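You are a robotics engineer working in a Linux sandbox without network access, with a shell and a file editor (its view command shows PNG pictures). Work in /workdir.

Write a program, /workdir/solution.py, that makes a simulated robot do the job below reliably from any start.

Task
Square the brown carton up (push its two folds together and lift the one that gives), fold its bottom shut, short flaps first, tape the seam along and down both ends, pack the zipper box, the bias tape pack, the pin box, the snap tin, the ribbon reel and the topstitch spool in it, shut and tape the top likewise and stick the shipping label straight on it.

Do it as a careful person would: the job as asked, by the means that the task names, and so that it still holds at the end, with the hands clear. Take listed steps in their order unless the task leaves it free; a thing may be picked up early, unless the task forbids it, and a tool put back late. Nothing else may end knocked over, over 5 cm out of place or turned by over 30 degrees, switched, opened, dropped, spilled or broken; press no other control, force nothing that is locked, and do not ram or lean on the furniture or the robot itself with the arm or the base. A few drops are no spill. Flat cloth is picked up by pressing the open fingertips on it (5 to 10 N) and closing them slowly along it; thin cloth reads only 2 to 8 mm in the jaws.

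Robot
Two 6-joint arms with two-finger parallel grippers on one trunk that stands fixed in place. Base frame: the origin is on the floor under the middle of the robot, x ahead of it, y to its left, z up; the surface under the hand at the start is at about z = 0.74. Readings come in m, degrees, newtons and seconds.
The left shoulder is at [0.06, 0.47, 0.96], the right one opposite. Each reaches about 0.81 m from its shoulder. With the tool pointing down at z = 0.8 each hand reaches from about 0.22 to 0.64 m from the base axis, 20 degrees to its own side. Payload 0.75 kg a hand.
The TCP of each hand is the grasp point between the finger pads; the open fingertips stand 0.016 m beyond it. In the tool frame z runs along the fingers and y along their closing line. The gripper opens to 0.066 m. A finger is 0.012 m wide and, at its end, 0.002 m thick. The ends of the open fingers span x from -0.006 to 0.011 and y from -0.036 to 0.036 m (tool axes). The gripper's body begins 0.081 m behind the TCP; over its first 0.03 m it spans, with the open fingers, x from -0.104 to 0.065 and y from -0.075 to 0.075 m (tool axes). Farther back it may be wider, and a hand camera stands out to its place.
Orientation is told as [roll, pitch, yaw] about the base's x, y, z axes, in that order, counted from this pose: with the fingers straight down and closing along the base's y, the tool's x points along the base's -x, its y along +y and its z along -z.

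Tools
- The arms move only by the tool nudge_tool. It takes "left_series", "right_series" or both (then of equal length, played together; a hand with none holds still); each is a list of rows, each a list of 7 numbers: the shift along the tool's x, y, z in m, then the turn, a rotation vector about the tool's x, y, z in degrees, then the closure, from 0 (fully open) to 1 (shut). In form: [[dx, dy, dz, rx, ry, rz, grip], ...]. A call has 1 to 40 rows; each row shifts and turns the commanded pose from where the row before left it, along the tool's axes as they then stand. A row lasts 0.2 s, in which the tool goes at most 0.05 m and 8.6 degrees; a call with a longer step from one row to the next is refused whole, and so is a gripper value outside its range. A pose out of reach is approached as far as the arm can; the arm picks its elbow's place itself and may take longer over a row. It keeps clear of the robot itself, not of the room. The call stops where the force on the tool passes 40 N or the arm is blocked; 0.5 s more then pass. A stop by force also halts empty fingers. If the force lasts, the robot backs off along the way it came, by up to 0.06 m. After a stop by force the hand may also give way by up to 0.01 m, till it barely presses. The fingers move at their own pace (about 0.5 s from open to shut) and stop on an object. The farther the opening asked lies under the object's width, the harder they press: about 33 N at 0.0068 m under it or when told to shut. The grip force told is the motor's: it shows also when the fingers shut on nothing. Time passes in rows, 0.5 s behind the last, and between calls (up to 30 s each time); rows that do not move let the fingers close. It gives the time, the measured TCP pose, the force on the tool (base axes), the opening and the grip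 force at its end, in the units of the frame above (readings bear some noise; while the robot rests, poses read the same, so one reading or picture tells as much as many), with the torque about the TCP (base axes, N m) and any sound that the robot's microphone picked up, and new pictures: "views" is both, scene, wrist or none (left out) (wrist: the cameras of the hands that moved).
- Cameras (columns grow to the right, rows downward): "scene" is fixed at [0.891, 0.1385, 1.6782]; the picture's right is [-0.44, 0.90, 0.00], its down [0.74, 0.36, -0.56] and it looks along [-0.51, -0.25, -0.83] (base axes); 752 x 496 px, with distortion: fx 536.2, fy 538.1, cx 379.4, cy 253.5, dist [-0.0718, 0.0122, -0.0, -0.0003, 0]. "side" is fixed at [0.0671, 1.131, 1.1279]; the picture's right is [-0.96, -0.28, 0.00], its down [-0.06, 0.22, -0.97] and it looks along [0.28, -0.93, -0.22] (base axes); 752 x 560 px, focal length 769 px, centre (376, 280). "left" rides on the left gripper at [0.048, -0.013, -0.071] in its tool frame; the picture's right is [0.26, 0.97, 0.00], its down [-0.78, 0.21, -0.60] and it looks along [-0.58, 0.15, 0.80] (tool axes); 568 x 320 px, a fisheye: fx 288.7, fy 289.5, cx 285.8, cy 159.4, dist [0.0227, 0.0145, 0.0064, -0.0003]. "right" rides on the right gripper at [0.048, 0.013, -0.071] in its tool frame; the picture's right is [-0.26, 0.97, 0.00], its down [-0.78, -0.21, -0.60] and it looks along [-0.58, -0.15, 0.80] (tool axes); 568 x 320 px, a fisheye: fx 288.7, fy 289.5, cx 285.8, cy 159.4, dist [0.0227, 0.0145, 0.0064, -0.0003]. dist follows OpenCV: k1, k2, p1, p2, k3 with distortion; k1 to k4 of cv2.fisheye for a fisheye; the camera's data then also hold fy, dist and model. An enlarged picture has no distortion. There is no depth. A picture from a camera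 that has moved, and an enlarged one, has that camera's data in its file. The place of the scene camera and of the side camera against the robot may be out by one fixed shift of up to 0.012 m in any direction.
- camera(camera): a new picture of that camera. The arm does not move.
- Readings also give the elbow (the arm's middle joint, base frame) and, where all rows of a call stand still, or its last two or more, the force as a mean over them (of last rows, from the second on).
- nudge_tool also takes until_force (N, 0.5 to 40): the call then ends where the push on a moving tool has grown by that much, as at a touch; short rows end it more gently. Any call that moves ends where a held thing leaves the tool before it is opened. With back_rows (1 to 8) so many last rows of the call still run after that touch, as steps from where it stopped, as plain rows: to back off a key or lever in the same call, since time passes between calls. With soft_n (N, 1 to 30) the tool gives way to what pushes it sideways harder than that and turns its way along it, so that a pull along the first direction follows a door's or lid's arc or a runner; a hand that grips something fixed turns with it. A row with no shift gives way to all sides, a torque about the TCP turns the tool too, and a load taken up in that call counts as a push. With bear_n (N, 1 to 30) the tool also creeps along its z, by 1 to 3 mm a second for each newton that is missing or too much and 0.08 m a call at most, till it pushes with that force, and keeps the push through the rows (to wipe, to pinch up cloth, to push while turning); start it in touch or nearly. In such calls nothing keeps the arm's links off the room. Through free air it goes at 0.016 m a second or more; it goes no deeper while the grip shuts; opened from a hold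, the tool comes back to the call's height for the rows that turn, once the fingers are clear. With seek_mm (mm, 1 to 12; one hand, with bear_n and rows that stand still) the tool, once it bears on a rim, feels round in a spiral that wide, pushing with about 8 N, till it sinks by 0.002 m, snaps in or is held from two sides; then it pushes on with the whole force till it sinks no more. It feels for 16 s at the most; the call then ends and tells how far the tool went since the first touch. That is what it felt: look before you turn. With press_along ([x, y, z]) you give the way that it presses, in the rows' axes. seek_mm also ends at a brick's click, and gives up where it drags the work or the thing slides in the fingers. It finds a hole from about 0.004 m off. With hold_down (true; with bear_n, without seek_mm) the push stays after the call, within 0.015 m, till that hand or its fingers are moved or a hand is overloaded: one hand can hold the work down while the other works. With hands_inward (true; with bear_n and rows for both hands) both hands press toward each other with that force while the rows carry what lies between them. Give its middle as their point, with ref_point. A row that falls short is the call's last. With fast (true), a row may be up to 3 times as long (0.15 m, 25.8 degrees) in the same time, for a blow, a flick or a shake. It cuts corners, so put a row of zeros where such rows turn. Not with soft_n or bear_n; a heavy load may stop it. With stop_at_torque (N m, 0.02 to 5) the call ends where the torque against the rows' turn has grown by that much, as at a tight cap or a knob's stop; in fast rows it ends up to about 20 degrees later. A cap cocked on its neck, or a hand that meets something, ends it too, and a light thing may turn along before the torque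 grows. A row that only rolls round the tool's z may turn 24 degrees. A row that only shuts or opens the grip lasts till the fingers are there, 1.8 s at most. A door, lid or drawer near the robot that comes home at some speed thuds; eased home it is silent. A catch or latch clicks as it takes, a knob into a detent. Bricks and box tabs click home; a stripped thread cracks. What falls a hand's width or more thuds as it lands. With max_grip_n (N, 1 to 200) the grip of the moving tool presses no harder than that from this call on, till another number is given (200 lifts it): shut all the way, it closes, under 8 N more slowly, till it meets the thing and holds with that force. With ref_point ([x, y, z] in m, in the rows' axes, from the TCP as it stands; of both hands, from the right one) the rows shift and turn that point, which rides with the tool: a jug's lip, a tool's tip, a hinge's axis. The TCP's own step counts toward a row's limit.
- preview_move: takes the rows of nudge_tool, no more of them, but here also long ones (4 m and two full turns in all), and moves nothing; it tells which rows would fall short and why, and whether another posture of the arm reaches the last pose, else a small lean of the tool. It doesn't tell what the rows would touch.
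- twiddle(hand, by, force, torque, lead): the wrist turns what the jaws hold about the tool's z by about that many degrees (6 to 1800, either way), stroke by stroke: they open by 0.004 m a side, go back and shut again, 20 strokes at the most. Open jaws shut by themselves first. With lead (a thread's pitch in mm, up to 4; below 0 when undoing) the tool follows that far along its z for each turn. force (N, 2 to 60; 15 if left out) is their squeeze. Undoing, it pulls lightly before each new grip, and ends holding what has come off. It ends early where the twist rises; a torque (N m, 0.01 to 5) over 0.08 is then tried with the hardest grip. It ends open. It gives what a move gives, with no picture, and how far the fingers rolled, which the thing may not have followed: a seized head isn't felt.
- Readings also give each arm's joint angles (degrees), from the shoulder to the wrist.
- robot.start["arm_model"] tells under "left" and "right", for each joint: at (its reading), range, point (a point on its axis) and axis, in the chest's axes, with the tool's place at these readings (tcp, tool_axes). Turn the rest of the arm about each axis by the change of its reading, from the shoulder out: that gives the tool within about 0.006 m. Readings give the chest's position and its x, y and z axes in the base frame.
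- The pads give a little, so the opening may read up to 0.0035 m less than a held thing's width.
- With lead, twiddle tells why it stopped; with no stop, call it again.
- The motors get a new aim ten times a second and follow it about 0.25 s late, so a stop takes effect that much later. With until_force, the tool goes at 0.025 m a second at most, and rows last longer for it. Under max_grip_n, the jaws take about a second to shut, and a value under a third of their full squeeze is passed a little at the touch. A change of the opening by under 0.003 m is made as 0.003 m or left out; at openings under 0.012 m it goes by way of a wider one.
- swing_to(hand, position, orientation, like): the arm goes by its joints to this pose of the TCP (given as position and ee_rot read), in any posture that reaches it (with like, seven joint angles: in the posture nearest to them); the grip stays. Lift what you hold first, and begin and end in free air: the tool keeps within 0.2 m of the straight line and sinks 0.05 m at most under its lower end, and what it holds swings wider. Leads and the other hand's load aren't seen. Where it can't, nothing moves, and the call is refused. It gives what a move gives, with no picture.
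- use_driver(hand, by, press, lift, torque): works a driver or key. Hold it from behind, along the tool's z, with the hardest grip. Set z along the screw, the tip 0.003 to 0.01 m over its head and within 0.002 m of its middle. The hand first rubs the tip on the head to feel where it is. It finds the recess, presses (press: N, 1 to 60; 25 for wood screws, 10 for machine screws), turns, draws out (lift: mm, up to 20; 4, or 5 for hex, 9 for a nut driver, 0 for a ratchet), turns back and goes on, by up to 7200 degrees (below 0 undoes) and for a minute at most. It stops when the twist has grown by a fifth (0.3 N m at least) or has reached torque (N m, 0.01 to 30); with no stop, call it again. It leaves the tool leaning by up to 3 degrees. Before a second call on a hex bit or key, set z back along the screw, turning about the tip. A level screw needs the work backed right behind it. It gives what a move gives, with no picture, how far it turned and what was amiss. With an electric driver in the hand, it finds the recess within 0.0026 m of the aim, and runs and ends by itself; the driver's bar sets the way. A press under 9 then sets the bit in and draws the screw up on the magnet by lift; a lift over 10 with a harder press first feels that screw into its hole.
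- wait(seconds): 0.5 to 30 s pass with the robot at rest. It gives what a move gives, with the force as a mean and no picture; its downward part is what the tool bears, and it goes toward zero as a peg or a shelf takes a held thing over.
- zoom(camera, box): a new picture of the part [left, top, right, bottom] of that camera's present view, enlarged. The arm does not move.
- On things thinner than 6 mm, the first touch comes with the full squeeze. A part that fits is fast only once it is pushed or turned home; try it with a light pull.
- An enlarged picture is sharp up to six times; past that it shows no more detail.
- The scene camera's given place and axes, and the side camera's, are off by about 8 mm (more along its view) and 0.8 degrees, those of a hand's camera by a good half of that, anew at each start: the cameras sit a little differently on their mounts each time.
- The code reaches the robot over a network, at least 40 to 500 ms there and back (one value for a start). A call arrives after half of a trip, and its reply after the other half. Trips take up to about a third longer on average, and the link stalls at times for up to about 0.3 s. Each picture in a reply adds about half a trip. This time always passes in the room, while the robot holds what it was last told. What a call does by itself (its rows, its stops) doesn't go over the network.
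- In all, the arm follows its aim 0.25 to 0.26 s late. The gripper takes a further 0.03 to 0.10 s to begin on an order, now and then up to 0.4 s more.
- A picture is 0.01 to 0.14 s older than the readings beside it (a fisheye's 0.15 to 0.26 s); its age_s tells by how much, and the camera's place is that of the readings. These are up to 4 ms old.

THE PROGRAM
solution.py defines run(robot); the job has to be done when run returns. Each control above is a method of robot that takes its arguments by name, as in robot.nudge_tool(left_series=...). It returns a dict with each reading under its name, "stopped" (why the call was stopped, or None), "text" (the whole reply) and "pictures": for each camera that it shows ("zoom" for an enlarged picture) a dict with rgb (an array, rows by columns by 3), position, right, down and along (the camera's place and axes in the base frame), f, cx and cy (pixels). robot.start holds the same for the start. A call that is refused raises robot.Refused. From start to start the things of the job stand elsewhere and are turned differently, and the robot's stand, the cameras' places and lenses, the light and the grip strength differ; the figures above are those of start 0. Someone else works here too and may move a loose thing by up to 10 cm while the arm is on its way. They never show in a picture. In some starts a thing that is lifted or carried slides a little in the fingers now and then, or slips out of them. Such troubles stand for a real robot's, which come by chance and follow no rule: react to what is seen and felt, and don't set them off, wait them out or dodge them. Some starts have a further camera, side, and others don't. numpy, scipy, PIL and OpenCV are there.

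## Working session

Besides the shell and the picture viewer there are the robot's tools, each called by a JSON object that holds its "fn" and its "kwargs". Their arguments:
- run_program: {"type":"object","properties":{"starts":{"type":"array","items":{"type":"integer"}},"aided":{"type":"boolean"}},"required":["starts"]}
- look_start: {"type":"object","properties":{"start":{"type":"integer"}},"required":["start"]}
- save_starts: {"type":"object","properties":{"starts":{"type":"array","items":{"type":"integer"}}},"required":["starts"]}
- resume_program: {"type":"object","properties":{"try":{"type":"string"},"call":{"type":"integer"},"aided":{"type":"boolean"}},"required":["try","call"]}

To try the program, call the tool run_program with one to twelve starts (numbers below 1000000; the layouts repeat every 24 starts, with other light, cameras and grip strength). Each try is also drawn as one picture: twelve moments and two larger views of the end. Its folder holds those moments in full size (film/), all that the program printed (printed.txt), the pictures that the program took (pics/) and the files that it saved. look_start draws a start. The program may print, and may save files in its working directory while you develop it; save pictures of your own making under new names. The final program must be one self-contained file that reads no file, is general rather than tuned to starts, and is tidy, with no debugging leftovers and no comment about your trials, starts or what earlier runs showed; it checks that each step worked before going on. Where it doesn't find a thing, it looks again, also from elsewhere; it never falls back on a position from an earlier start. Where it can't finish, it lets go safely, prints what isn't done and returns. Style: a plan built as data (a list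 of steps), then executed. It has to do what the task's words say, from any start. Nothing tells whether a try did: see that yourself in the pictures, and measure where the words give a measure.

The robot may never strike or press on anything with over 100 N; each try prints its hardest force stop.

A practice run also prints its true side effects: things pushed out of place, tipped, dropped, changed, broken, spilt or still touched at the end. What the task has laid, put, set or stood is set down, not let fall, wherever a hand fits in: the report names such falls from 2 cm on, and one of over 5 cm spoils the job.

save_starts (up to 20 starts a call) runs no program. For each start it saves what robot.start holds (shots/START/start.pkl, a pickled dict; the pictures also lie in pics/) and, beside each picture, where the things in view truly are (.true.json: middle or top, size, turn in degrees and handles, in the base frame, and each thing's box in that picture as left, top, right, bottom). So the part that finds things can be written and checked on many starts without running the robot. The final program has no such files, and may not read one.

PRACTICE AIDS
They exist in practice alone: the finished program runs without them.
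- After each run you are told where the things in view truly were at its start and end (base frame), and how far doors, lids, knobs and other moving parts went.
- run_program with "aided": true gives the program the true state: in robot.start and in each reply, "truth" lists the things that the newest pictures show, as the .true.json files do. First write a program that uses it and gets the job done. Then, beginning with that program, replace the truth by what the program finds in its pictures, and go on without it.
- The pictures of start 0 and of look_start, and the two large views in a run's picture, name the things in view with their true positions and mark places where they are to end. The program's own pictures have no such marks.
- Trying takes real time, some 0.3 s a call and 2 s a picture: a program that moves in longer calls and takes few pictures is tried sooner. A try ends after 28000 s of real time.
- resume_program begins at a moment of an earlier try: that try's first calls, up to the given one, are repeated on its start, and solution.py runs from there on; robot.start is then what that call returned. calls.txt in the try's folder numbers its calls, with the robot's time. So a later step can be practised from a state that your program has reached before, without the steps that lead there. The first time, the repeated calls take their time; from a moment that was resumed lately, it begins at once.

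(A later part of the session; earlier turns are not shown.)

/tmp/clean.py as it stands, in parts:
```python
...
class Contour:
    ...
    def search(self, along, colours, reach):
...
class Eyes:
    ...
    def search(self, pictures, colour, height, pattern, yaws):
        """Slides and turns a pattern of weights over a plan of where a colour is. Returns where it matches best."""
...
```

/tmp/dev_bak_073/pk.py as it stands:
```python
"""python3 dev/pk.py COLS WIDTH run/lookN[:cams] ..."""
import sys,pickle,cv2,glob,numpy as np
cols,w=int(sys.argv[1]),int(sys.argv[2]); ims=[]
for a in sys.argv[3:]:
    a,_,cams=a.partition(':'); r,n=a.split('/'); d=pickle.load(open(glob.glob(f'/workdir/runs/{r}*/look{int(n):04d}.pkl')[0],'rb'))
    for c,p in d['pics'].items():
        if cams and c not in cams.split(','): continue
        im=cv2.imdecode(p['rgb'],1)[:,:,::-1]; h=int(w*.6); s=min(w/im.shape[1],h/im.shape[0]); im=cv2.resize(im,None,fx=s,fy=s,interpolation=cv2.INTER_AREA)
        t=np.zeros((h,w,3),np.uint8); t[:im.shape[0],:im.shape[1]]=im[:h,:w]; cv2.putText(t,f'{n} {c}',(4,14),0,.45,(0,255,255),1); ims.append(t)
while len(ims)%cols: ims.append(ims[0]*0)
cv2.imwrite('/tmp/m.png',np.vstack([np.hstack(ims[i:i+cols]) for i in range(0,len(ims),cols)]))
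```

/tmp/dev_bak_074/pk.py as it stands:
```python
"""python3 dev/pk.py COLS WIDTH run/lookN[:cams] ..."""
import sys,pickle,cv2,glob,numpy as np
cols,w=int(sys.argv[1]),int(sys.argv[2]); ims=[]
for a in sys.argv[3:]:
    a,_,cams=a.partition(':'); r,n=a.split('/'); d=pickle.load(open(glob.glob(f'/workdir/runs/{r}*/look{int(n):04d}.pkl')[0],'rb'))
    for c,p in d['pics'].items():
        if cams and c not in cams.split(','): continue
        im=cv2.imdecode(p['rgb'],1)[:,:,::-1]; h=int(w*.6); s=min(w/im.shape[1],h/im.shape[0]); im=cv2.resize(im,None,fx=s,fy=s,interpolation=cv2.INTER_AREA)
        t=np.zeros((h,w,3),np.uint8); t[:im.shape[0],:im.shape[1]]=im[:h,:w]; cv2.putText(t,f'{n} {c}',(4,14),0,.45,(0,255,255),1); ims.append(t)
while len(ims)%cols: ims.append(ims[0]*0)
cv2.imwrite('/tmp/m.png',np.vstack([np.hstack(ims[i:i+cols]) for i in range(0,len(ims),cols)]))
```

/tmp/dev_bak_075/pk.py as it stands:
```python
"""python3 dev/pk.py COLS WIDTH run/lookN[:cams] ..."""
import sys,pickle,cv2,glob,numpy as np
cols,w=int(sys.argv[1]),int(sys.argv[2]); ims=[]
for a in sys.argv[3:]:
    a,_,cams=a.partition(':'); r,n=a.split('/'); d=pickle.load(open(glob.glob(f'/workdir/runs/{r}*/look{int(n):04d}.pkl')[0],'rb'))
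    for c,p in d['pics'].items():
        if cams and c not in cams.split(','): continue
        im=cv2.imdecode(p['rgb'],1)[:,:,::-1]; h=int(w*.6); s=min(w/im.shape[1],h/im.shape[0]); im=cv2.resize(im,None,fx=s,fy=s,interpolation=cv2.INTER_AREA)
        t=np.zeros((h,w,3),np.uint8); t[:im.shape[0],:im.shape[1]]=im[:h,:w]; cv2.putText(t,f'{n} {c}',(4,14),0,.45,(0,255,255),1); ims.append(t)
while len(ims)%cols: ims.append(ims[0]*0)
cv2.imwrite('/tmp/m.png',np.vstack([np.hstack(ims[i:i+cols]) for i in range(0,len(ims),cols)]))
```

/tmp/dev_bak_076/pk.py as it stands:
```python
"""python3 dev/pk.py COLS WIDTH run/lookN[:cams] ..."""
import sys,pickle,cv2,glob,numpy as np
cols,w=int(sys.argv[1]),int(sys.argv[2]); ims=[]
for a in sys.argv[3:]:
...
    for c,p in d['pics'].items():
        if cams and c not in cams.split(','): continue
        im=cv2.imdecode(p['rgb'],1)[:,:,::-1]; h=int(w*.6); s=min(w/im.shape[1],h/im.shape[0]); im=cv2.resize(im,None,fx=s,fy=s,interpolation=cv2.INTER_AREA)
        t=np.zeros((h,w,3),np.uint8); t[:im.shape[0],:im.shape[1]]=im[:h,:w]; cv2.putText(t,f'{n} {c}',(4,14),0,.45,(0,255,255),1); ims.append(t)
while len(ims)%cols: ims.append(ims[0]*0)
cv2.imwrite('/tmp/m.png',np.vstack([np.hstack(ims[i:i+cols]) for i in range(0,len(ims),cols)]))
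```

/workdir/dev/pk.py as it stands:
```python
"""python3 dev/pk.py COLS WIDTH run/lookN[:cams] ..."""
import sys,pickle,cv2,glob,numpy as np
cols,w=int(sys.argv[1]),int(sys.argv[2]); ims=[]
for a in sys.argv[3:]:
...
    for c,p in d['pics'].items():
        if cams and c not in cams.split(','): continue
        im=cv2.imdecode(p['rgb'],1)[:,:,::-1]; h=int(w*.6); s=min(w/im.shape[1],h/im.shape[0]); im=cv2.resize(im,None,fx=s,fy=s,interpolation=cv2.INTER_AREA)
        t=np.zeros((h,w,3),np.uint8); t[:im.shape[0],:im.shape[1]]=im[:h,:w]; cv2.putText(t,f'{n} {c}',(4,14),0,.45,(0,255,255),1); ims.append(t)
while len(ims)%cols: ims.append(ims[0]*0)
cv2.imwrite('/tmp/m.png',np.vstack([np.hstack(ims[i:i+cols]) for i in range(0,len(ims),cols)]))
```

```bash
cd /workdir; echo "### 8"; grep -v "^   \[.*moved\|      shut\|      put" runs/076_start8/log.txt | cut -c1-200 | head -30; grep "ribbon" runs/076_start8/log.txt | cut -c1-150| head -20; echo "### 13"; awk '/^== crease/{p=1} p' runs/076_start13/log.txt | grep -v "dab\|NOTE.*rip" | cut -c1-190 | head -75
```

```text
### 8
== survey [] call 0 t=0
   [9] flat 432,-205 -90 sh 2 q0.88/430 err 5,0,0 sh 2.0 tilt 0
   layout zip:2,2,0 bia:2,4,0 pin:2,1,0 sna:2,3,0 rib:4,3,0 top:3,3,0 tap:7,2,0 lab:2,5,0
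   [12] flat 431,-203 -89 sh 2 q0.87/272 err 4,2,1 sh 2.0 tilt 0
== clear_table [] call 12 t=18
Setback in "clear table": the ribbon reel is out of reach
   SETBACK  74 Setback the ribbon reel is out of reach [983, 976, 307, 289, 269, 250, 224, 207]
== clear_table [] call 77 t=138
Setback in "clear table": the ribbon reel is out of reach
   SETBACK  78 Setback the ribbon reel is out of reach [983, 976, 307, 289, 269, 250, 224, 207]
== clear_table [] call 80 t=142
Setback in "clear table": the ribbon reel is out of reach
   SETBACK  81 Setback the ribbon reel is out of reach [983, 976, 307, 289, 269, 250, 224, 207]
== clear_table [] call 83 t=147
Setback in "clear table": the ribbon reel is out of reach
   SETBACK  84 Setback the ribbon reel is out of reach [983, 976, 307, 289, 269, 250, 224, 207]
GAVE UP ('clear_table',)
   [71] ribbon reel 632,-90,-72 moved 1,1,0 s0.75 err 5,4,0 z 740 tilt 0
   [73] ribbon reel 674,-74,-65 moved 43,16,0 s0.70 err -8,1,0 z 740 tilt 0
Setback in "clear table": the ribbon reel is out of reach
   SETBACK  74 Setback the ribbon reel is out of reach [983, 976, 307, 289, 269, 250, 224, 207]
Setback in "clear table": the ribbon reel is out of reach
   SETBACK  78 Setback the ribbon reel is out of reach [983, 976, 307, 289, 269, 250, 224, 207]
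Setback in "clear table": the ribbon reel is out of reach
   SETBACK  81 Setback the ribbon reel is out of reach [983, 976, 307, 289, 269, 250, 224, 207]
Setback in "clear table": the ribbon reel is out of reach
   SETBACK  84 Setback the ribbon reel is out of reach [983, 976, 307, 289, 269, 250, 224, 207]
### 13
== crease_short_flaps [] call 194 t=498
   STOP 198 stopped in row 4 (right hand): the held thing left the tool; the commanded pose is now the measured one
   [200] shut: l e=-2,2,-2 F=-1,0,1 w=66.0 r e=4,0,2 F=3,3,4 w=19.1   [200] T carton(413,-210,876 yaw -19.0 tilt 90)  bb=-9 bt=1 fb=-10 rb=155 rt=0 rw=88
   STOP 205 stopped in row 7 (right hand): the held thing left the tool; the commanded pose is now the measured one
   [207] shut: l e=-2,2,-2 F=0,0,0 w=66.0 r e=0,3,3 F=2,5,3 w=17.3   [207] T carton(401,-205,876 yaw -18.0 tilt 90)  bb=-9 bt=0 fb=-10 lb=155 lt=1 lw=87
   [212] carton 427,-122,-18 sh 87 fl -11,87,-11,92 q0.86/419 err -1,1,0 sh 88 fl -10,87,-10,93 
== fold_long_flaps [] call 212 t=539
   [218] pinched: l e=3,2,-1 F=-2,5,-1 w=0.0 r e=-1,-1,-2 F=3,1,0 w=3.0   [218] T carton(407,-210,877 yaw -14.0 tilt 90)  bb=6 fb=1 lb=90 lw=88 rb=87 rw=88
   [226] both held: l e=15,1,31 F=3,5,17 w=0.0 r e=4,5,18 F=-4,-4,18 w=0.0   [226] T carton(376,-216,876 yaw -46.0 tilt 90)  bb=90 fb=90 lb=90 lw=87 rb=90 rw=87
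   [228] carton 433,-153,-46 sh 90 fl 89,90,90,90 q0.92/127 err -8,5,0 sh 88 fl 90,90,90,91 
   [234] carton 436,-162,-46 sh 88 fl 90,90,89,90 q0.94/279 err -2,0,0 sh 88 fl 90,90,90,92 
== take_gun [] call 234 t=590
   [236] tape gun 455,-630,11 moved -2,-2,0 s0.80
== lay_tape [] call 244 t=627
   [246] roller guess 119,0,32 seen 108,-2,30 s0.63 aside 0 w 21.9 true 116,-3,30
   NOTE 289 heard: snap
   [329] roller guess 120,0,34 seen 106,-5,29 s0.24 aside 1 w 24.6 true 141,16,-1
   [332] roller guess 114,0,12 seen 103,10,14 s0.52 aside 1 w 23.7 true 136,18,-35
   [334] roller guess 101,0,12 seen 111,5,13 s0.49 aside -4 w 24.6 true 137,18,-30
   [336] roller guess 76,0,12 seen 68,1,11 s0.54 aside -8 w 26.9 true 136,8,-15
   [338] roller guess 31,0,12 seen 90,7,13 s0.77 aside -9 w 28.5 true 97,6,12
   [342] three quarters: read -44,-6,-8 true 16,6,12 carton 1,4,136 0
   [344] end: read -130,-6,-10 true -80,5,12 carton 1,4,136 0
   NOTE 345 heard: snap
   NOTE 353 heard: snap
== return_gun [] call 427 t=882
   [435] tape gun 474,-544,11 moved 16,1,0 s0.70 err 0,0,0 z 740 tilt 0
== check_tape [] call 435 t=914
   [438] carton 448,-166,-43 sh 87 fl 90,90,89,90 q0.81/383 err 0,0,0 sh 88 fl 90,90,90,91 
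      tape [ 0.  -0.  -0.  -0.   0.   0.   0.9  1.   0.9  1.   1.   1. ] legs [0.24 0.22 0.19] [0.04 0.43 0.4 ]
Setback in "check tape": the tape has gaps
   SETBACK  441 Setback the tape has gaps [983, 976, 918]
== fold_long_flaps [] call 443 t=931
   [446] carton 448,-166,-43 sh 87 fl 88,83,90,89 q0.80/365 err 0,-1,0 sh 88 fl 90,90,90,91 
   [449] both held: l e=0,0,18 F=0,1,15 w=0.0 r e=4,2,18 F=-4,-2,16 w=0.0   [449] T carton(387,-228,876 yaw -43.0 tilt 90)  bb=90 fb=90 lb=90 lw=87 rb=90 rw=87
   [451] carton 448,-168,-44 sh 90 fl 89,90,88,90 q0.86/92 err -1,-1,-1 sh 88 fl 90,90,90,91 
   [457] carton 446,-170,-44 sh 88 fl 89,90,89,90 q0.74/300 err -1,-1,-1 sh 88 fl 90,90,90,91 
== take_gun [] call 457 t=963
   [459] tape gun 474,-544,11 moved 0,0,0 s0.81
== lay_tape [] call 467 t=1003
   [469] roller guess 116,0,30 seen 108,-11,28 s0.68 aside 0 w 21.9 true 114,-11,29
   [512] roller guess 117,0,30 seen 138,4,32 s0.35 aside 8 w 24.6 true 139,18,-8
   [515] roller guess 110,0,12 seen 103,8,16 s0.36 aside 5 w 24.2 true 138,31,-40
   [517] roller guess 98,0,12 seen 131,15,11 s0.46 aside 0 w 24.8 true 137,14,-36
   [519] roller guess 75,0,12 seen 68,-6,8 s0.63 aside -10 w 26.9 true 136,-1,-18
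   [521] roller guess 28,0,12 seen 45,1,16 s0.52 aside -6 w 28.8 true 100,6,12
   [525] three quarters: read -46,8,-8 true 17,19,14 carton 0,3,136 1
   NOTE 526 heard: snap
   [527] end: read -134,7,-13 true -78,17,12 carton 0,3,136 1
== return_gun [] call 570 t=1156
   [578] tape gun 476,-540,11 moved 17,5,0 s0.71 err 0,0,0 z 740 tilt 0
== check_tape [] call 578 t=1188
   [581] carton 457,-173,-41 sh 88 fl 88,90,89,90 q0.82/347 err 1,-1,0 sh 88 fl 90,90,90,91 
      tape [ 0.   0.   0.  -0.  -0.  -0.   0.9  0.9  0.9  0.9  0.9  0.9] legs [0.35 0.36 0.37] [0.07 0.4  0.38]
Setback in "check tape": the tape has gaps
   SETBACK  584 Setback the tape has gaps [983, 976, 918]
== fold_long_flaps [] call 586 t=1205
   [589] carton 457,-173,-41 sh 88 fl 88,84,90,89 q0.79/354 err 0,-1,0 sh 88 fl 90,90,90,91 
   [592] both held: l e=0,3,19 F=5,-6,5 w=0.0 r e=3,2,18 F=-4,-1,15 w=0.0   [592] T carton(399,-235,876 yaw -41.0 tilt 90)  bb=90 fb=90 lb=90 lw=87 rb=90 rw=87
   [594] carton 460,-174,-41 sh 90 fl 89,90,88,90 q0.86/94 err 1,-2,0 sh 88 fl 90,90,90,91 
   [600] carton 457,-174,-41 sh 87 fl 89,90,90,91 q0.73/313 err 0,-1,0 sh 88 fl 90,90,90,91 
== take_gun [] call 600 t=1236
   [602] tape gun 475,-539,11 moved -1,0,0 s0.81
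== lay_tape [] call 610 t=1274
   [612] roller guess 115,0,32 seen 103,-1,31 s0.62 aside 0 w 21.9 true 116,-1,29
   [649] roller guess 115,0,34 seen 106,-4,30 s0.30 aside 0 w 24.6 true 137,17,1
   [652] roller guess 109,0,12 seen 160,12,17 s0.59 aside 0 w 24.2 true 137,10,-36
   [654] roller guess 97,0,12 seen 105,2,14 s0.43 aside -7 w 24.8 true 137,13,-28
   [656] roller guess 73,0,12 seen 73,-3,8 s0.61 aside -8 w 27.1 true 137,2,-13
   [658] roller guess 27,0,12 seen 83,8,14 s0.72 aside -6 w 28.1 true 93,6,12
   [662] three quarters: read -48,-12,-9 true 13,0,13 carton -1,2,136 0
   [664] end: read -135,-12,-9 true -88,-5,13 carton -1,2,136 0
   NOTE 665 heard: snap
== return_gun [] call 707 t=1420
   [715] tape gun 473,-537,13 moved 14,8,0 s0.70 err 0,1,0 z 740 tilt 0
```

```bash
cd /workdir; awk '/^== lay_tape/{p++} p==1' runs/076_start13/log.txt | cut -c1-150 | head -48; for k in 7 17 22 23 15; do echo "## $k"; grep "tape \[\|^Setback\|STOP.*force\|label" runs/076_start$k/log.txt | grep -v "layout\|==\|carton [0-9]" | cut -c1-170; done
```

```text
== lay_tape [] call 244 t=627
   [246] roller guess 119,0,32 seen 108,-2,30 s0.63 aside 0 w 21.9 true 116,-3,30
   [250] dab 0.000 -0.042 lag 0.012: read 125,-2,-51 true 139,-3,-69 carton 1,1,136 0
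   [252] dab 0.006 -0.042 lag 0.013: read 119,-2,-51 true 138,-2,-75 carton 1,1,136 0
   [254] dab 0.012 -0.042 lag 0.014: read 115,-1,-52 true 138,1,-80 carton 1,1,136 0
   [258] dab 0.000 -0.028 lag 0.002: read 115,1,-36 true 138,5,-66 carton 1,1,136 0
   [260] dab 0.010 -0.028 lag 0.012: read 115,0,-38 true 139,4,-68 carton 1,1,136 0
   [262] dab 0.016 -0.028 lag 0.013: read 110,-1,-38 true 139,3,-73 carton 1,1,136 0
   [266] dab 0.000 -0.014 lag 0.002: read 115,1,-23 true 142,7,-57 carton 1,1,136 0
   [268] dab 0.010 -0.014 lag 0.007: read 110,1,-24 true 137,6,-56 carton 1,1,136 0
   [270] dab 0.020 -0.014 lag 0.014: read 107,1,-24 true 137,6,-58 carton 1,1,136 0
   [274] dab 0.000 0.000 lag 0.003: read 116,1,-7 true 142,9,-41 carton 1,1,136 0
   [276] dab 0.010 0.000 lag 0.007: read 110,0,-9 true 138,8,-44 carton 1,1,136 0
   NOTE 277 heard: rip
   [278] dab 0.020 0.000 lag 0.016: read 109,0,-10 true 138,6,-45 carton 1,1,136 0
   [282] dab 0.000 0.014 lag 0.002: read 115,2,6 true 143,11,-31 carton 1,1,136 0
   [284] dab 0.010 0.014 lag 0.007: read 110,2,5 true 138,12,-30 carton 1,1,136 0
   NOTE 285 heard: rip
   [286] dab 0.020 0.014 lag 0.014: read 107,1,4 true 138,11,-32 carton 1,1,136 0
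   NOTE 289 heard: snap
   [290] dab 0.000 -0.042 lag 0.001: read 114,0,-50 true 143,14,-87 carton 1,1,136 0
   [292] dab 0.010 -0.042 lag 0.007: read 110,0,-51 true 137,13,-86 carton 1,1,136 0
   [294] dab 0.020 -0.042 lag 0.014: read 107,0,-52 true 137,12,-88 carton 1,1,136 0
   [298] dab 0.000 -0.028 lag 0.002: read 115,1,-36 true 143,16,-73 carton 1,1,136 0
   [300] dab 0.010 -0.028 lag 0.007: read 110,0,-37 true 138,13,-74 carton 1,1,136 0
   [302] dab 0.020 -0.028 lag 0.014: read 107,0,-38 true 138,12,-75 carton 1,1,136 0
   [306] dab 0.000 -0.014 lag 0.004: read 117,1,-23 true 144,16,-59 carton 1,1,136 0
   [308] dab 0.010 -0.014 lag 0.007: read 110,0,-22 true 138,16,-59 carton 1,1,136 0
   [310] dab 0.020 -0.014 lag 0.014: read 107,0,-24 true 138,15,-62 carton 1,1,136 0
   [314] dab 0.000 0.000 lag 0.003: read 116,3,-8 true 143,18,-44 carton 1,1,136 0
   [316] dab 0.010 0.000 lag 0.006: read 109,2,-9 true 137,18,-45 carton 1,1,136 0
   NOTE 317 heard: rip
   [318] dab 0.020 0.000 lag 0.015: read 108,1,-10 true 137,14,-48 carton 1,1,136 0
   [322] dab 0.000 0.014 lag 0.002: read 115,1,6 true 142,17,-31 carton 1,1,136 0
   [324] dab 0.010 0.014 lag 0.007: read 110,1,5 true 138,17,-32 carton 1,1,136 0
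   NOTE 325 heard: rip
   [326] dab 0.020 0.014 lag 0.015: read 108,0,3 true 137,13,-34 carton 1,1,136 0
   [329] roller guess 120,0,34 seen 106,-5,29 s0.24 aside 1 w 24.6 true 141,16,-1
   [332] roller guess 114,0,12 seen 103,10,14 s0.52 aside 1 w 23.7 true 136,18,-35
   [334] roller guess 101,0,12 seen 111,5,13 s0.49 aside -4 w 24.6 true 137,18,-30
   NOTE 335 heard: rip
   [336] roller guess 76,0,12 seen 68,1,11 s0.54 aside -8 w 26.9 true 136,8,-15
   NOTE 337 heard: rip
   [338] roller guess 31,0,12 seen 90,7,13 s0.77 aside -9 w 28.5 true 97,6,12
   NOTE 341 heard: rip, rip
   [342] three quarters: read -44,-6,-8 true 16,6,12 carton 1,4,136 0
   NOTE 343 heard: rip
   [344] end: read -130,-6,-10 true -80,5,12 carton 1,4,136 0
## 7
   STOP 139 stopped in row 1 (right hand): the force on the tool passed its limit at 40 N (the readings are from after the stop); the commanded pose is now the measured o
   STOP 176 stopped in row 13 (right hand): the force on the tool passed its limit at 48 N (the readings are from after the stop); the commanded pose is now the measured 
Setback in "square up": stopped in row 13 (right hand): the force on the tool passed its limit at 48 N (the readings are from after the stop); the commanded pose is now t
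Setback in "fold short flaps": a short flap did not fold
      tape [0.9 0.9 0.9 0.9 0.9 1.  0.9 0.9 0.9 0.9 0.9 0.9] legs [0.46 0.47 0.34] [0.73 0.61 0.59]
      tape [0.9 0.9 0.9 0.9 0.9 0.9 0.9 0.9 0.9 0.9 0.9 1. ] legs [0.29 0.33 0.23] [0.41 0.36 0.31]
   [743] label 646,144,26 moved 8,0,0 s0.81 err -1,2,0 z 815 tilt 0
   [748] label: l e=0,0,0 F=-5,6,2 w=30.1 r e=2,-1,0 F=-2,0,1 w=65.9   [748] T carton(495,-93,792 yaw -46.0 tilt 90) gun(457,-542,769 yaw 12.0 tilt 0)  bt=90 fb=90 ft=90 
   label 2,3,0 q0.97/88 {'name': 'shipping label', 'centre': [0.477, -0.114, 0.845], 'size': [0.092, 0.114, 0.0], 'yaw': -137.0, 'tilt': 0, 'foot_top_z': [0.844, 0.846]} 
## 17
Setback in "fold short flaps": a short flap did not fold
Setback in "fold short flaps": a short flap did not fold
      tape [0.9 0.9 0.9 0.9 1.  0.9 0.9 0.9 0.9 0.9 0.9 0.9] legs [0.29 0.29 0.29] [1.06 1.01 0.97]
      tape [0.9 0.9 0.9 0.9 0.9 0.9 0.9 0.9 0.9 0.9 0.9 1. ] legs [0.25 0.24 0.27] [0.8  0.66 0.52]
   [704] label 677,213,0 moved 5,1,0 s0.78 err 5,3,0 z 814 tilt 0
   [708] label: l e=0,0,0 F=-3,2,3 w=29.9 r e=2,-1,0 F=-1,-1,0 w=65.5   [708] T carton(494,-99,792 yaw -47.0 tilt 90) gun(509,-495,769 yaw 11.0 tilt 0)  bt=90 ft=90 rt=90
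   label -1,0,0 q0.98/84 {'name': 'shipping label', 'centre': [0.476, -0.121, 0.845], 'size': [0.092, 0.114, 0.0], 'yaw': -139.0, 'tilt': 0, 'foot_top_z': [0.844, 0.845]}
## 22
Setback in "fold short flaps": a short flap did not fold
Setback in "fold short flaps": a short flap did not fold
      tape [0.9 0.9 0.9 1.  0.9 0.9 0.9 0.9 0.9 0.9 0.9 0.9] legs [0.34 0.35 0.3 ] [0.95 0.91 0.9 ]
      tape [0.9 0.9 1.  0.9 0.9 0.9 0.9 0.9 0.9 0.9 0.9 0.9] legs [0.33 0.33 0.36] [0.81 0.73 0.41]
   [721] label 669,212,0 moved 4,1,0 s0.78 err -3,2,0 z 814 tilt 0
   [725] label: l e=0,0,0 F=-2,2,1 w=30.2 r e=2,0,0 F=-2,0,1 w=66.0   [725] T carton(502,-99,792 yaw -47.0 tilt 90) gun(511,-499,769 yaw 11.0 tilt 0)  bt=90 rb=89 rt=90 r
   label 0,1,0 q0.98/86 {'name': 'shipping label', 'centre': [0.481, -0.123, 0.845], 'size': [0.092, 0.114, 0.0], 'yaw': -139.0, 'tilt': 0, 'foot_top_z': [0.844, 0.845]} 
## 23
Setback in "fold short flaps": a short flap did not fold
Setback in "fold short flaps": a short flap did not fold
      tape [0.9 1.  1.  1.  0.9 0.9 0.9 0.9 0.9 0.9 0.9 0.9] legs [0.27 0.26 0.25] [1.05 1.03 0.96]
      tape [1.  1.  1.  1.  1.  1.  0.9 0.9 0.9 0.9 0.9 1. ] legs [0.26 0.24 0.29] [0.68 0.64 0.5 ]
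   [747] label 670,209,0 moved 4,-1,0 s0.88 err -2,-1,0 z 814 tilt 0
   [751] label: l e=0,0,0 F=-2,2,2 w=29.8 r e=0,0,-1 F=-1,0,0 w=66.0   [751] T carton(509,-84,792 yaw -43.0 tilt 90) gun(515,-497,769 yaw 11.0 tilt 0)  bt=90 rb=89 rt=90 
   label 1,4,1 q0.97/88 {'name': 'shipping label', 'centre': [0.49, -0.111, 0.845], 'size': [0.092, 0.114, 0.0], 'yaw': -132.0, 'tilt': 0, 'foot_top_z': [0.844, 0.845]} -
## 15
   STOP 184 stopped in row 15 (right hand): the force on the tool passed its limit at 40 N (the readings are from after the stop); the commanded pose is now the measured 
Setback in "square up": stopped in row 15 (right hand): the force on the tool passed its limit at 40 N (the readings are from after the stop); the commanded pose is now t
Setback in "lay tape": stopped in row 11 (right hand): the held thing left the tool; the commanded pose is now the measured one
   STOP 313 stopped in row 1 (right hand): the force on the tool passed its limit at 46 N (the readings are from after the stop); the commanded pose is now the measured o
Setback in "take gun": stopped in row 1 (right hand): the force on the tool passed its limit at 46 N (the readings are from after the stop); the commanded pose is now the
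   STOP 352 stopped in row 1 (right hand): the force on the tool passed its limit at 64 N (the readings are from after the stop); the commanded pose is now the measured o
Setback in "take gun": stopped in row 1 (right hand): the force on the tool passed its limit at 64 N (the readings are from after the stop); the commanded pose is now the
   STOP 354 stopped in row 1 (right hand): the force on the tool changed by as much as was asked; the commanded pose now lies on the row's line, as far along as the tool 
   STOP 402 stopped in row 1 (right hand): the force on the tool passed its limit at 42 N (the readings are from after the stop); the commanded pose is now the measured o
Setback in "take gun": stopped in row 1 (right hand): the force on the tool passed its limit at 42 N (the readings are from after the stop); the commanded pose is now the
```

```bash
cd /workdir; for k in 7 17 22 23 15; do echo "## $k"; awk '/^== lay_tape/{p++} /^== return_gun/{if(p==1)p++} p==1' runs/076_start$k/log.txt | python3 -c "
import sys,re
o=''
for l in sys.stdin:
    l=l.strip()
    if 'dab' in l:
        m=re.search(r'dab (\S+) (\S+) lag (\S+): read (\S+) true (\S+)',l); o+=' [%d,%d L%d r%s t%s]'%(float(m[1])*1000,float(m[2])*1000,float(m[3])*1000,m[4],m[5])
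    elif 'heard' in l: o+=' '+l.split('heard: ')[1].replace('rip','R').replace(', ','')
    elif 'roller' in l: o+='\n   G '+re.sub(r'.*seen','',l)
    else: o+='\n   '+l[:100]
print(o[:1900])"; done; grep -h "gripper_force\|grip" runs/076_start13/printed.txt | head -3
```

```text
## 7

   == lay_tape [] call 292 t=570
   G  105,2,30 s0.70 aside 0 w 21.8 true 110,1,29 R [0,-42 L17 r130,-4,-51 t134,-4,-59] [0,-28 L17 r130,-4,-37 t135,-4,-46] R [0,-14 L17 r130,-2,-24 t135,-1,-33] R [0,0 L17 r130,-4,-9 t136,-2,-18] R [0,14 L12 r125,-1,13 t130,1,4]
   G  107,3,32 s0.67 aside -1 w 22.1 true 118,3,26
   G  107,1,12 s0.59 aside -4 w 21.8 true 108,2,12 R
   G  74,0,11 s0.79 aside -5 w 21.8 true 72,1,12 R
   G  51,0,11 s0.74 aside -5 w 21.8 true 46,-1,12 R
   G  24,-2,12 s0.59 aside -5 w 21.8 true 27,-2,12 RR
   [330] three quarters: read -39,14,7 true -33,3,11 carton -1,2,136 -0 RR
   [332] end: read -127,9,0 true -113,-2,11 carton -1,2,136 -0 R [0,10 L16 r-128,6,0 t-138,-4,-7] [0,-4 L16 r-128,7,-10 t-138,-4,-17] [2,-4 L17 r-127,6,-10 t-138,-5,-18] R [0,-18 L15 r-127,7,-26 t-138,-4,-34] R [0,-32 L14 r-126,7,-40 t-138,-3,-48] [0,-44 L14 r-126,6,-51 t-138,-4,-60] [4,-44 L18 r-125,7,-51 t-138,-3,-60] snap
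## 17

   == lay_tape [] call 248 t=547
   G  106,1,33 s0.56 aside 0 w 21.6 true 117,1,32 R [0,-42 L16 r129,-4,-49 t133,-8,-55] [0,-28 L16 r129,-2,-37 t132,-5,-41] R [0,-14 L16 r129,-4,-23 t133,-6,-28] R [0,0 L16 r129,-3,-9 t132,-5,-14] R [0,14 L10 r123,0,12 t126,-2,7]
   G  107,2,37 s0.53 aside 0 w 21.8 true 121,1,31
   G  103,0,12 s0.57 aside -2 w 21.6 true 108,0,12 R
   G  77,-3,11 s0.85 aside -2 w 21.6 true 78,-5,12 RR
   G  50,-1,10 s0.74 aside 0 w 21.6 true 51,-4,12 R
   G  22,0,11 s0.65 aside 0 w 21.6 true 27,1,11 RR
   [286] three quarters: read -36,17,8 true -36,3,12 carton -4,-1,136 1 RR
   [288] end: read -124,14,3 true -117,-2,12 carton -4,-1,136 1 [0,10 L13 r-125,9,8 t-135,-6,5] [5,10 L14 r-120,10,9 t-132,-5,4] [10,10 L18 r-120,11,9 t-131,-6,4] R [0,-4 L14 r-126,10,-12 t-136,-6,-15] R [0,-18 L13 r-125,8,-25 t-136,-7,-29] R [0,-32 L13 r-125,10,-41 t-137,-6,-45] [0,-44 L13 r-125,10,-52 t-137,-7,-57] [5,-44 L17 r-124,11,-51 t-137,-6,-57] snap
## 22

   == lay_tape [] call 254 t=561
   G  103,5,33 s0.67 aside 0 w 21.6 true 114,5,33 R [0,-42 L17 r130,-6,-50 t137,5,-55] [0,-28 L16 r129,-7,-37 t138,3,-42] R [0,-14 L16 r129,-6,-22 t138,4,-28] R [0,0 L16 r129,-6,-9 t139,6,-15] R [0,14 L12 r125,-5,10 t134,5,3]
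   G  105,3,30 s0.54 aside -4 w 21.8 true 119,3,29
   G  106,0,12 s0.58 aside -6 w 21.6 true 108,-1,12 R
   G  74,-3,10 s0.84 aside -6 w 21.6 true 99,-58,12 R
   G  54,-3,11 s0.74 aside -4 w 21.6 true 49,-5,11 R
   G  27,-2,12 s0.71 aside -2 w 21.6 true 28,-3,11 RR
   [292] three quarters: read -39,14,7 true -27,8,13 carton 2,8,136 0 RR
   [294] end: read -125,11,3 true -108,7,12 carton 2,8,136 0 R [0,10 L15 r-127,9,9 t-129,5,5] R [0,-4 L18 r-130,9,-8 t-135,5,-13] R [0,-18 L17 r-129,9,-23 t-135,4,-30] R [0,-32 L17 r-129,9,-38 t-134,2,-45] [0,-44 L17 r-129,9,-50 t-134,3,-58] snap
## 23

   == lay_tape [] call 237 t=548
   G  110,3,30 s0.66 aside 0 w 21.8 true 115,2,30 R [0,-42 L10 r123,-3,-54 t138,5,-67] [0,-28 L10 r123,-3,-40 t138,5,-53] [8,-28 L11 r116,-3,-40 t137,6,-61] [15,-28 L12 r110,-3,-41 t138,5,-68] [0,-14 L10 r123,-3,-27 t138,10,-44] [8,-14 L11 r116,-3,-27 t138,9,-51] [15,-14 L12 r110,-4,-27 t138,9,-57] R [0,0 L11 r124,-3,-13 t138,10,-33] R [0,14 L11 r124,-3,0 t138,9,-19]
   G  165,9,32 s0.50 aside -2 w 22.6 true 124,7,13 R
   G  101,5,12 s0.66 aside -10 w 21.8 true 110,6,13 R
   G  56,-5,10 s0.63 aside -13 w 23.1 true 55,-10,12 R
   G  29,-5,11 s0.84 aside -10 w 23.3 true 27,-5,12
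   G  19,-4,12 s0.67 aside -6 w 21.8 true 19,-4,12 R
   [283] three quarters: read -41,10,-2 true -5,7,13 carton 2,10,136 0 RR
   [285] end: read -128,7,-6 true -93,5,13 carton 2,10,136 0 R [0,10 L12 r-124,6,-1 t-136,6,-23] [0,-4 L11 r-123,6,-15 t-136,5,-37] R [7,-4 L11 r-116,5,-16 t-136,6,-45] [0,-18 L5 r-117,5,-30 t-135,5,-59] [10,-18 L12 r-114,6,-29 t-134,6,-58] [16,-18 L11 r-107,5,-32 t-135,5,-68] [0,-32 L0 r-112,6,-43 t-137,7,-79] [10,-32 L6 r-108,5,-45 t-136,8,-82] [20,-32 L15 r-107,6,-44 t-136,7,-81] [0,-44 L0 r-112,5,-55 t-139,6,-93] [10,-44 L8 r-110,6,-54 t-137,7,-90] [20,-44 L15 r-108,6,-52 t-136,6,-89] [0,10 L1 r-113,6,0 t-141,8,-37] [10,10 L4 r-106,6,-1 t-135,8,-39] [20,10 L12 r-104,6,-2 t-133,6,-38] R [0,-4 L0 r-112,6,-15 t-140,7,-53] [10,-4 L4 r-106,6,-16 t-133,7,-52] [20,-4 L12 r-104,6,-17 t-134,8,-53] [0,-18 L0 r-112,5,-29 t-140,8,-66] [10,-18 L3 r-105,5,-30 t-134,7,-68] [20,-18 L12 r-104,6,-30 t-134,7,-68] [0,-32 L-1 r-111,5,-43 t-139,8,-81] [10,-32 L3 r-105,5,-43 t-134,8,-82] [20,-32 L12 r-104,6,-43 t-135,7,-81] [0,-44 L-2 r-110,5,-55 t-138,7,-93] [10,-44 L6 r-108,5,-53 t-137,7,-92] [20,-44 L15 r-107,6,-53 t-135,7,-90] snap
## 15

   == lay_tape [] call 284 t=688 thud
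   STOP 285 stopped in row 11 (right hand): the held thing left the tool; the commanded pose is now the
   Setback in "lay tape": stopped in row 11 (right hand): the held thing left the tool; the commanded p
   SETBACK  285 Setback stopped in row 11 (right hand): the held thing left the tool; the comm [983, 97
   == fold_long_flaps [] call 288 t=697
   [291] carton 435,-159,-48 sh 85 fl 51,88,70,84 q0.74/425 err 4,-5,-1 sh 88 fl 53,89,53,90
   [294] both held: l e=8,1,18 F=1,5,16 w=0.0 r e=3,4,18 F=-6,-3,20 w=0.0   [294] T carton(372,-208,876
   [296] carton 438,-155,-46 sh 90 fl 89,90,89,90 q0.98/227 err 2,-5,0 sh 88 fl 90,90,90,90
   [302] carton 432,-157,-47 sh 88 fl 90,90,90,90 q0.90/322 err 0,-2,-1 sh 88 fl 90,91,90,92
   == take_gun [] call 302 t=738
   [304] tape gun 701,-426,107 moved 246,205,0 s0.45
   [306] tape gun 700,-428,108 moved -1,-2,0 s0.78
   STOP 313 stopped in row 1 (right hand): the force on the tool passed its limit at 46 N (the readings
   Setback in "take gun": stopped in row 1 (right hand): the force on the tool passed its limit at 46 N
   SETBACK  313 Setback stopped in row 1 (right hand): the force on the tool passed its limit  [983, 97
   == fold_long_flaps [] call 318 t=775
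   [321] carton 434,-157,-47 sh 88 fl 52,89,51,90 q0.79/445 err 2,-2,-1 sh 88 fl 53,89,53,90
   [324] both held: l e=3,1,18 F=0,4,16 w=0.0 r e=5,3,18 F=-3,-2,14 w=0.0   [324] T carton(370,-214,876
   [326] carton 434,-156,-46 sh 90 fl 89,90,89,90 q0.94/135 err -1,1,0 sh 88 fl 90,90,90,90
   [332] carton 431,-162,-47 sh 88 fl 90,90,90,90 q0.91/316 err 0,-2,-1 sh 88 fl 90,90,90,90
   == take_gun [] call 332 t=812
   [334] tape gun 701,-428,109 moved 1,0,0 s0.80
   NOTE 342 right hand out of reach, approached as far as the arm can: row 1 (row 1: the arm can't take
   [345] tape gun 698,-427,111 moved -3,1,0 s0.81
   STOP 352 stopped 
```

```bash
cd /workdir; python3 dev/pk.py 3 520 076_start13/250 076_start13/286 076_start13/332 076_start17/252 2>&1 | tail -1; ls runs/076_start17/look02[5-9]*.pkl runs/076_start17/look03[0-2]*.pkl | xargs -n1 basename | tr '\n' ' '
```

```text
IndexError: list index out of range
look0250.pkl look0254.pkl look0258.pkl look0262.pkl look0266.pkl look0270.pkl look0273.pkl look0276.pkl look0278.pkl look0280.pkl look0282.pkl look0286.pkl look0288.pkl look0292.pkl look0294.pkl look0296.pkl look0300.pkl look0304.pkl look0308.pkl look0312.pkl look0314.pkl look0325.pkl look0328.pkl 
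```

```bash
cd /workdir; cat dev/pk.py; python3 dev/pk.py 3 520 076_start13/250 076_start13/286 076_start13/332 076_start17/250 076_start17/262 076_start17/296 2>&1 | tail -1
```

```text
"""python3 dev/pk.py COLS WIDTH run/lookN[:cams] ..."""
import sys,pickle,cv2,glob,numpy as np
cols,w=int(sys.argv[1]),int(sys.argv[2]); ims=[]
for a in sys.argv[3:]:
    a,_,cams=a.partition(':'); r,n=a.split('/'); d=pickle.load(open(glob.glob(f'/workdir/runs/{r}/look{int(n):04d}.pkl')[0],'rb'))
    for c,p in d['pics'].items():
        if cams and c not in cams.split(','): continue
        im=cv2.imdecode(p['rgb'],1)[:,:,::-1]; h=int(w*.6); s=min(w/im.shape[1],h/im.shape[0]); im=cv2.resize(im,None,fx=s,fy=s,interpolation=cv2.INTER_AREA)
        t=np.zeros((h,w,3),np.uint8); t[:im.shape[0],:im.shape[1]]=im[:h,:w]; cv2.putText(t,f'{n} {c}',(4,14),0,.45,(0,255,255),1); ims.append(t)
while len(ims)%cols: ims.append(ims[0]*0)
cv2.imwrite('/tmp/m.png',np.vstack([np.hstack(ims[i:i+cols]) for i in range(0,len(ims),cols)]))
```

View /tmp/m.png

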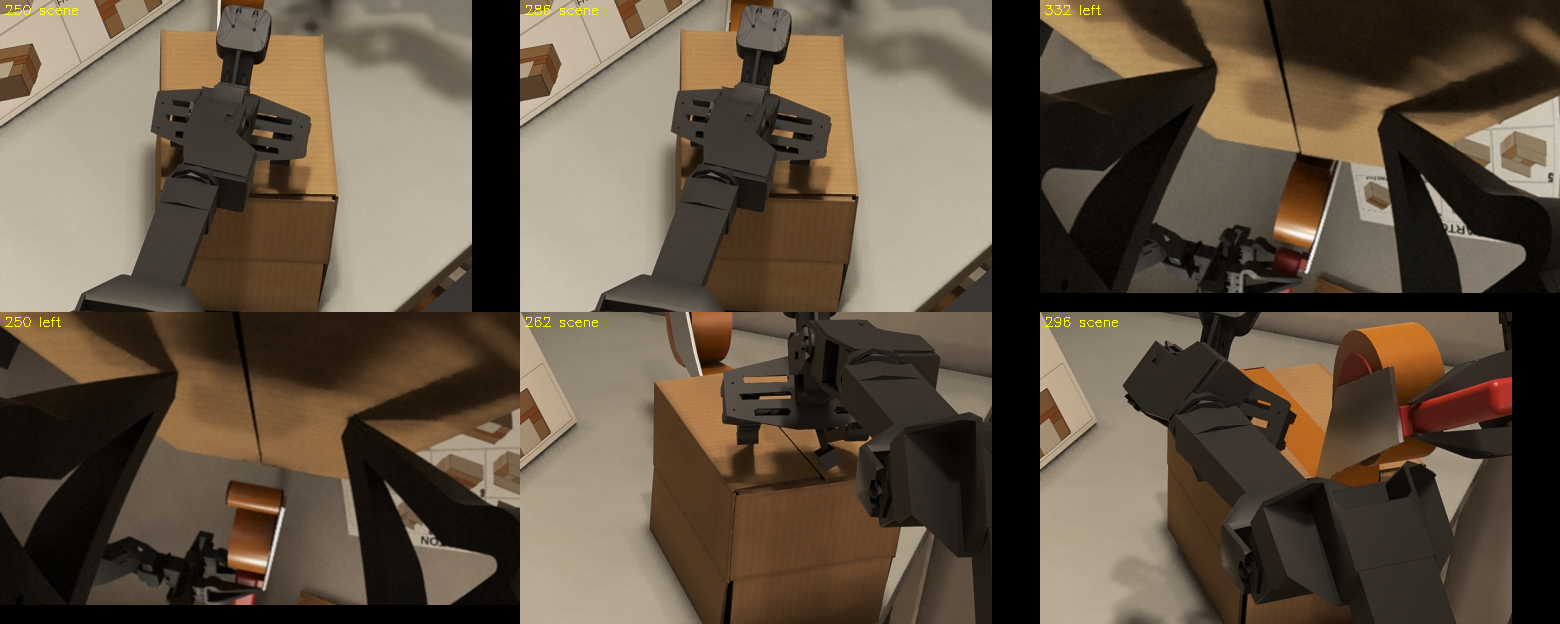

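```bash
cd /workdir; python3 - <<'E'
import re,glob
for d in sorted(glob.glob('runs/075_start*'))+sorted(glob.glob('runs/076_start*')):
    out=[];step=None;on=False
    for l in open(d+'/log.txt'):
        if l.startswith('== '):
            s=l.split()[1]
            if s=='stand_up': on=True
            if s=='set_upright': break
            if on: out.append('|'+s[:8])
        elif on:
            v=[(k,x) for k,x in re.findall(r'\b(ft|bt|lt)=(-?\d+)',l)]
            t=' '.join(k+x for k,x in v if x!='0')
            if t and (t not in out[-3:]): out.append(t)
    if len(out)>4: print(d[5:],' '.join(out)[:420])
E
grep -h "top flap turns" runs/075_start{2,5,21}/printed.txt | head -2
```

```text
075_start0 |stand_up |fold_sho |crease_s bt1 |fold_lon |tape |lay_on_s bt2 lt27
075_start1 |stand_up |fold_sho |crease_s bt1 |fold_lon |tape
075_start12 |stand_up |fold_sho |crease_s bt1 |fold_lon |tape |lay_on_s bt3 lt33
075_start14 |stand_up |fold_sho |crease_s bt1 |fold_lon |tape
075_start2 |stand_up |fold_sho |crease_s bt1 |fold_lon |tape |lay_on_s bt1 lt1 bt-1 lt2 bt-6 lt1
075_start20 |stand_up |fold_sho |crease_s bt1 |fold_lon |tape
075_start21 |stand_up |fold_sho |crease_s bt1 |fold_lon |tape |lay_on_s bt3 lt2 bt1 lt1 bt1 lt2
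075_start3 |stand_up |fold_sho |crease_s bt1 |fold_lon |tape |lay_on_s bt2 lt38
075_start5 |stand_up |fold_sho |crease_s bt1 ft2 ft2 |fold_lon |tape |lay_on_s bt1 lt2
075_start6 |stand_up |fold_sho |crease_s bt1 |fold_lon |tape |lay_on_s bt3 lt35
075_start9 |stand_up |fold_sho |crease_s bt1 |fold_lon |tape |lay_on_s bt2 lt27
076_start10 |stand_up |brace_fe bt-1 lt5 |fold_sho |fold_sho |fold_sho |fold_sho
076_start11 |stand_up |brace_fe |brace_fe |brace_fe |brace_fe
076_start13 |stand_up |brace_fe bt-1 lt3 |fold_sho |fold_sho |fold_sho |crease_s bt1 lt1 |fold_lon |take_gun |lay_tape |return_g |check_ta |fold_lon |take_gun |lay_tape |return_g |check_ta |fold_lon |take_gun |lay_tape |return_g |check_ta |fold_lon |take_gun |lay_tape |return_g |check_ta
076_start15 |stand_up |brace_fe bt-1 lt8 |fold_sho |crease_s bt1 bt1 lt1 |fold_lon |take_gun |lay_tape |fold_lon |take_gun |fold_lon |take_gun |fold_lon |take_gun
076_start17 |stand_up |brace_fe bt-1 lt5 |fold_sho |fold_sho |fold_sho |crease_s bt1 lt1 |fold_lon |take_gun |lay_tape |return_g |check_ta |lay_on_s bt2 lt27
076_start18 |stand_up |brace_fe lt1 |fold_sho |fold_sho |fold_sho |fold_sho
076_start19 |stand_up |brace_fe |brace_fe |brace_fe |brace_fe lt1
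076_start22 |stand_up |brace_fe bt-1 lt9 |fold_sho |fold_sho |fold_sho |crease_s bt1 bt1 lt1 |fold_lon |take_gun |lay_tape |return_g |check_ta |lay_on_s bt3 lt30
076_start23 |stand_up |brace_fe bt-1 lt5 |fold_sho |fold_sho |fold_sho |crease_s lt1 |fold_lon |take_gun |lay_tape |return_g |check_ta |lay_on_s bt2 lt26
076_start4 |stand_up |brace_fe bt-1 lt6 |fold_sho |fold_sho |fold_sho |fold_sho
076_start7 |stand_up |brace_fe lt3 |fold_sho |fold_sho |crease_s lt1 |fold_lon |take_gun |lay_tape |return_g |check_ta |lay_on_s bt2 lt24
```

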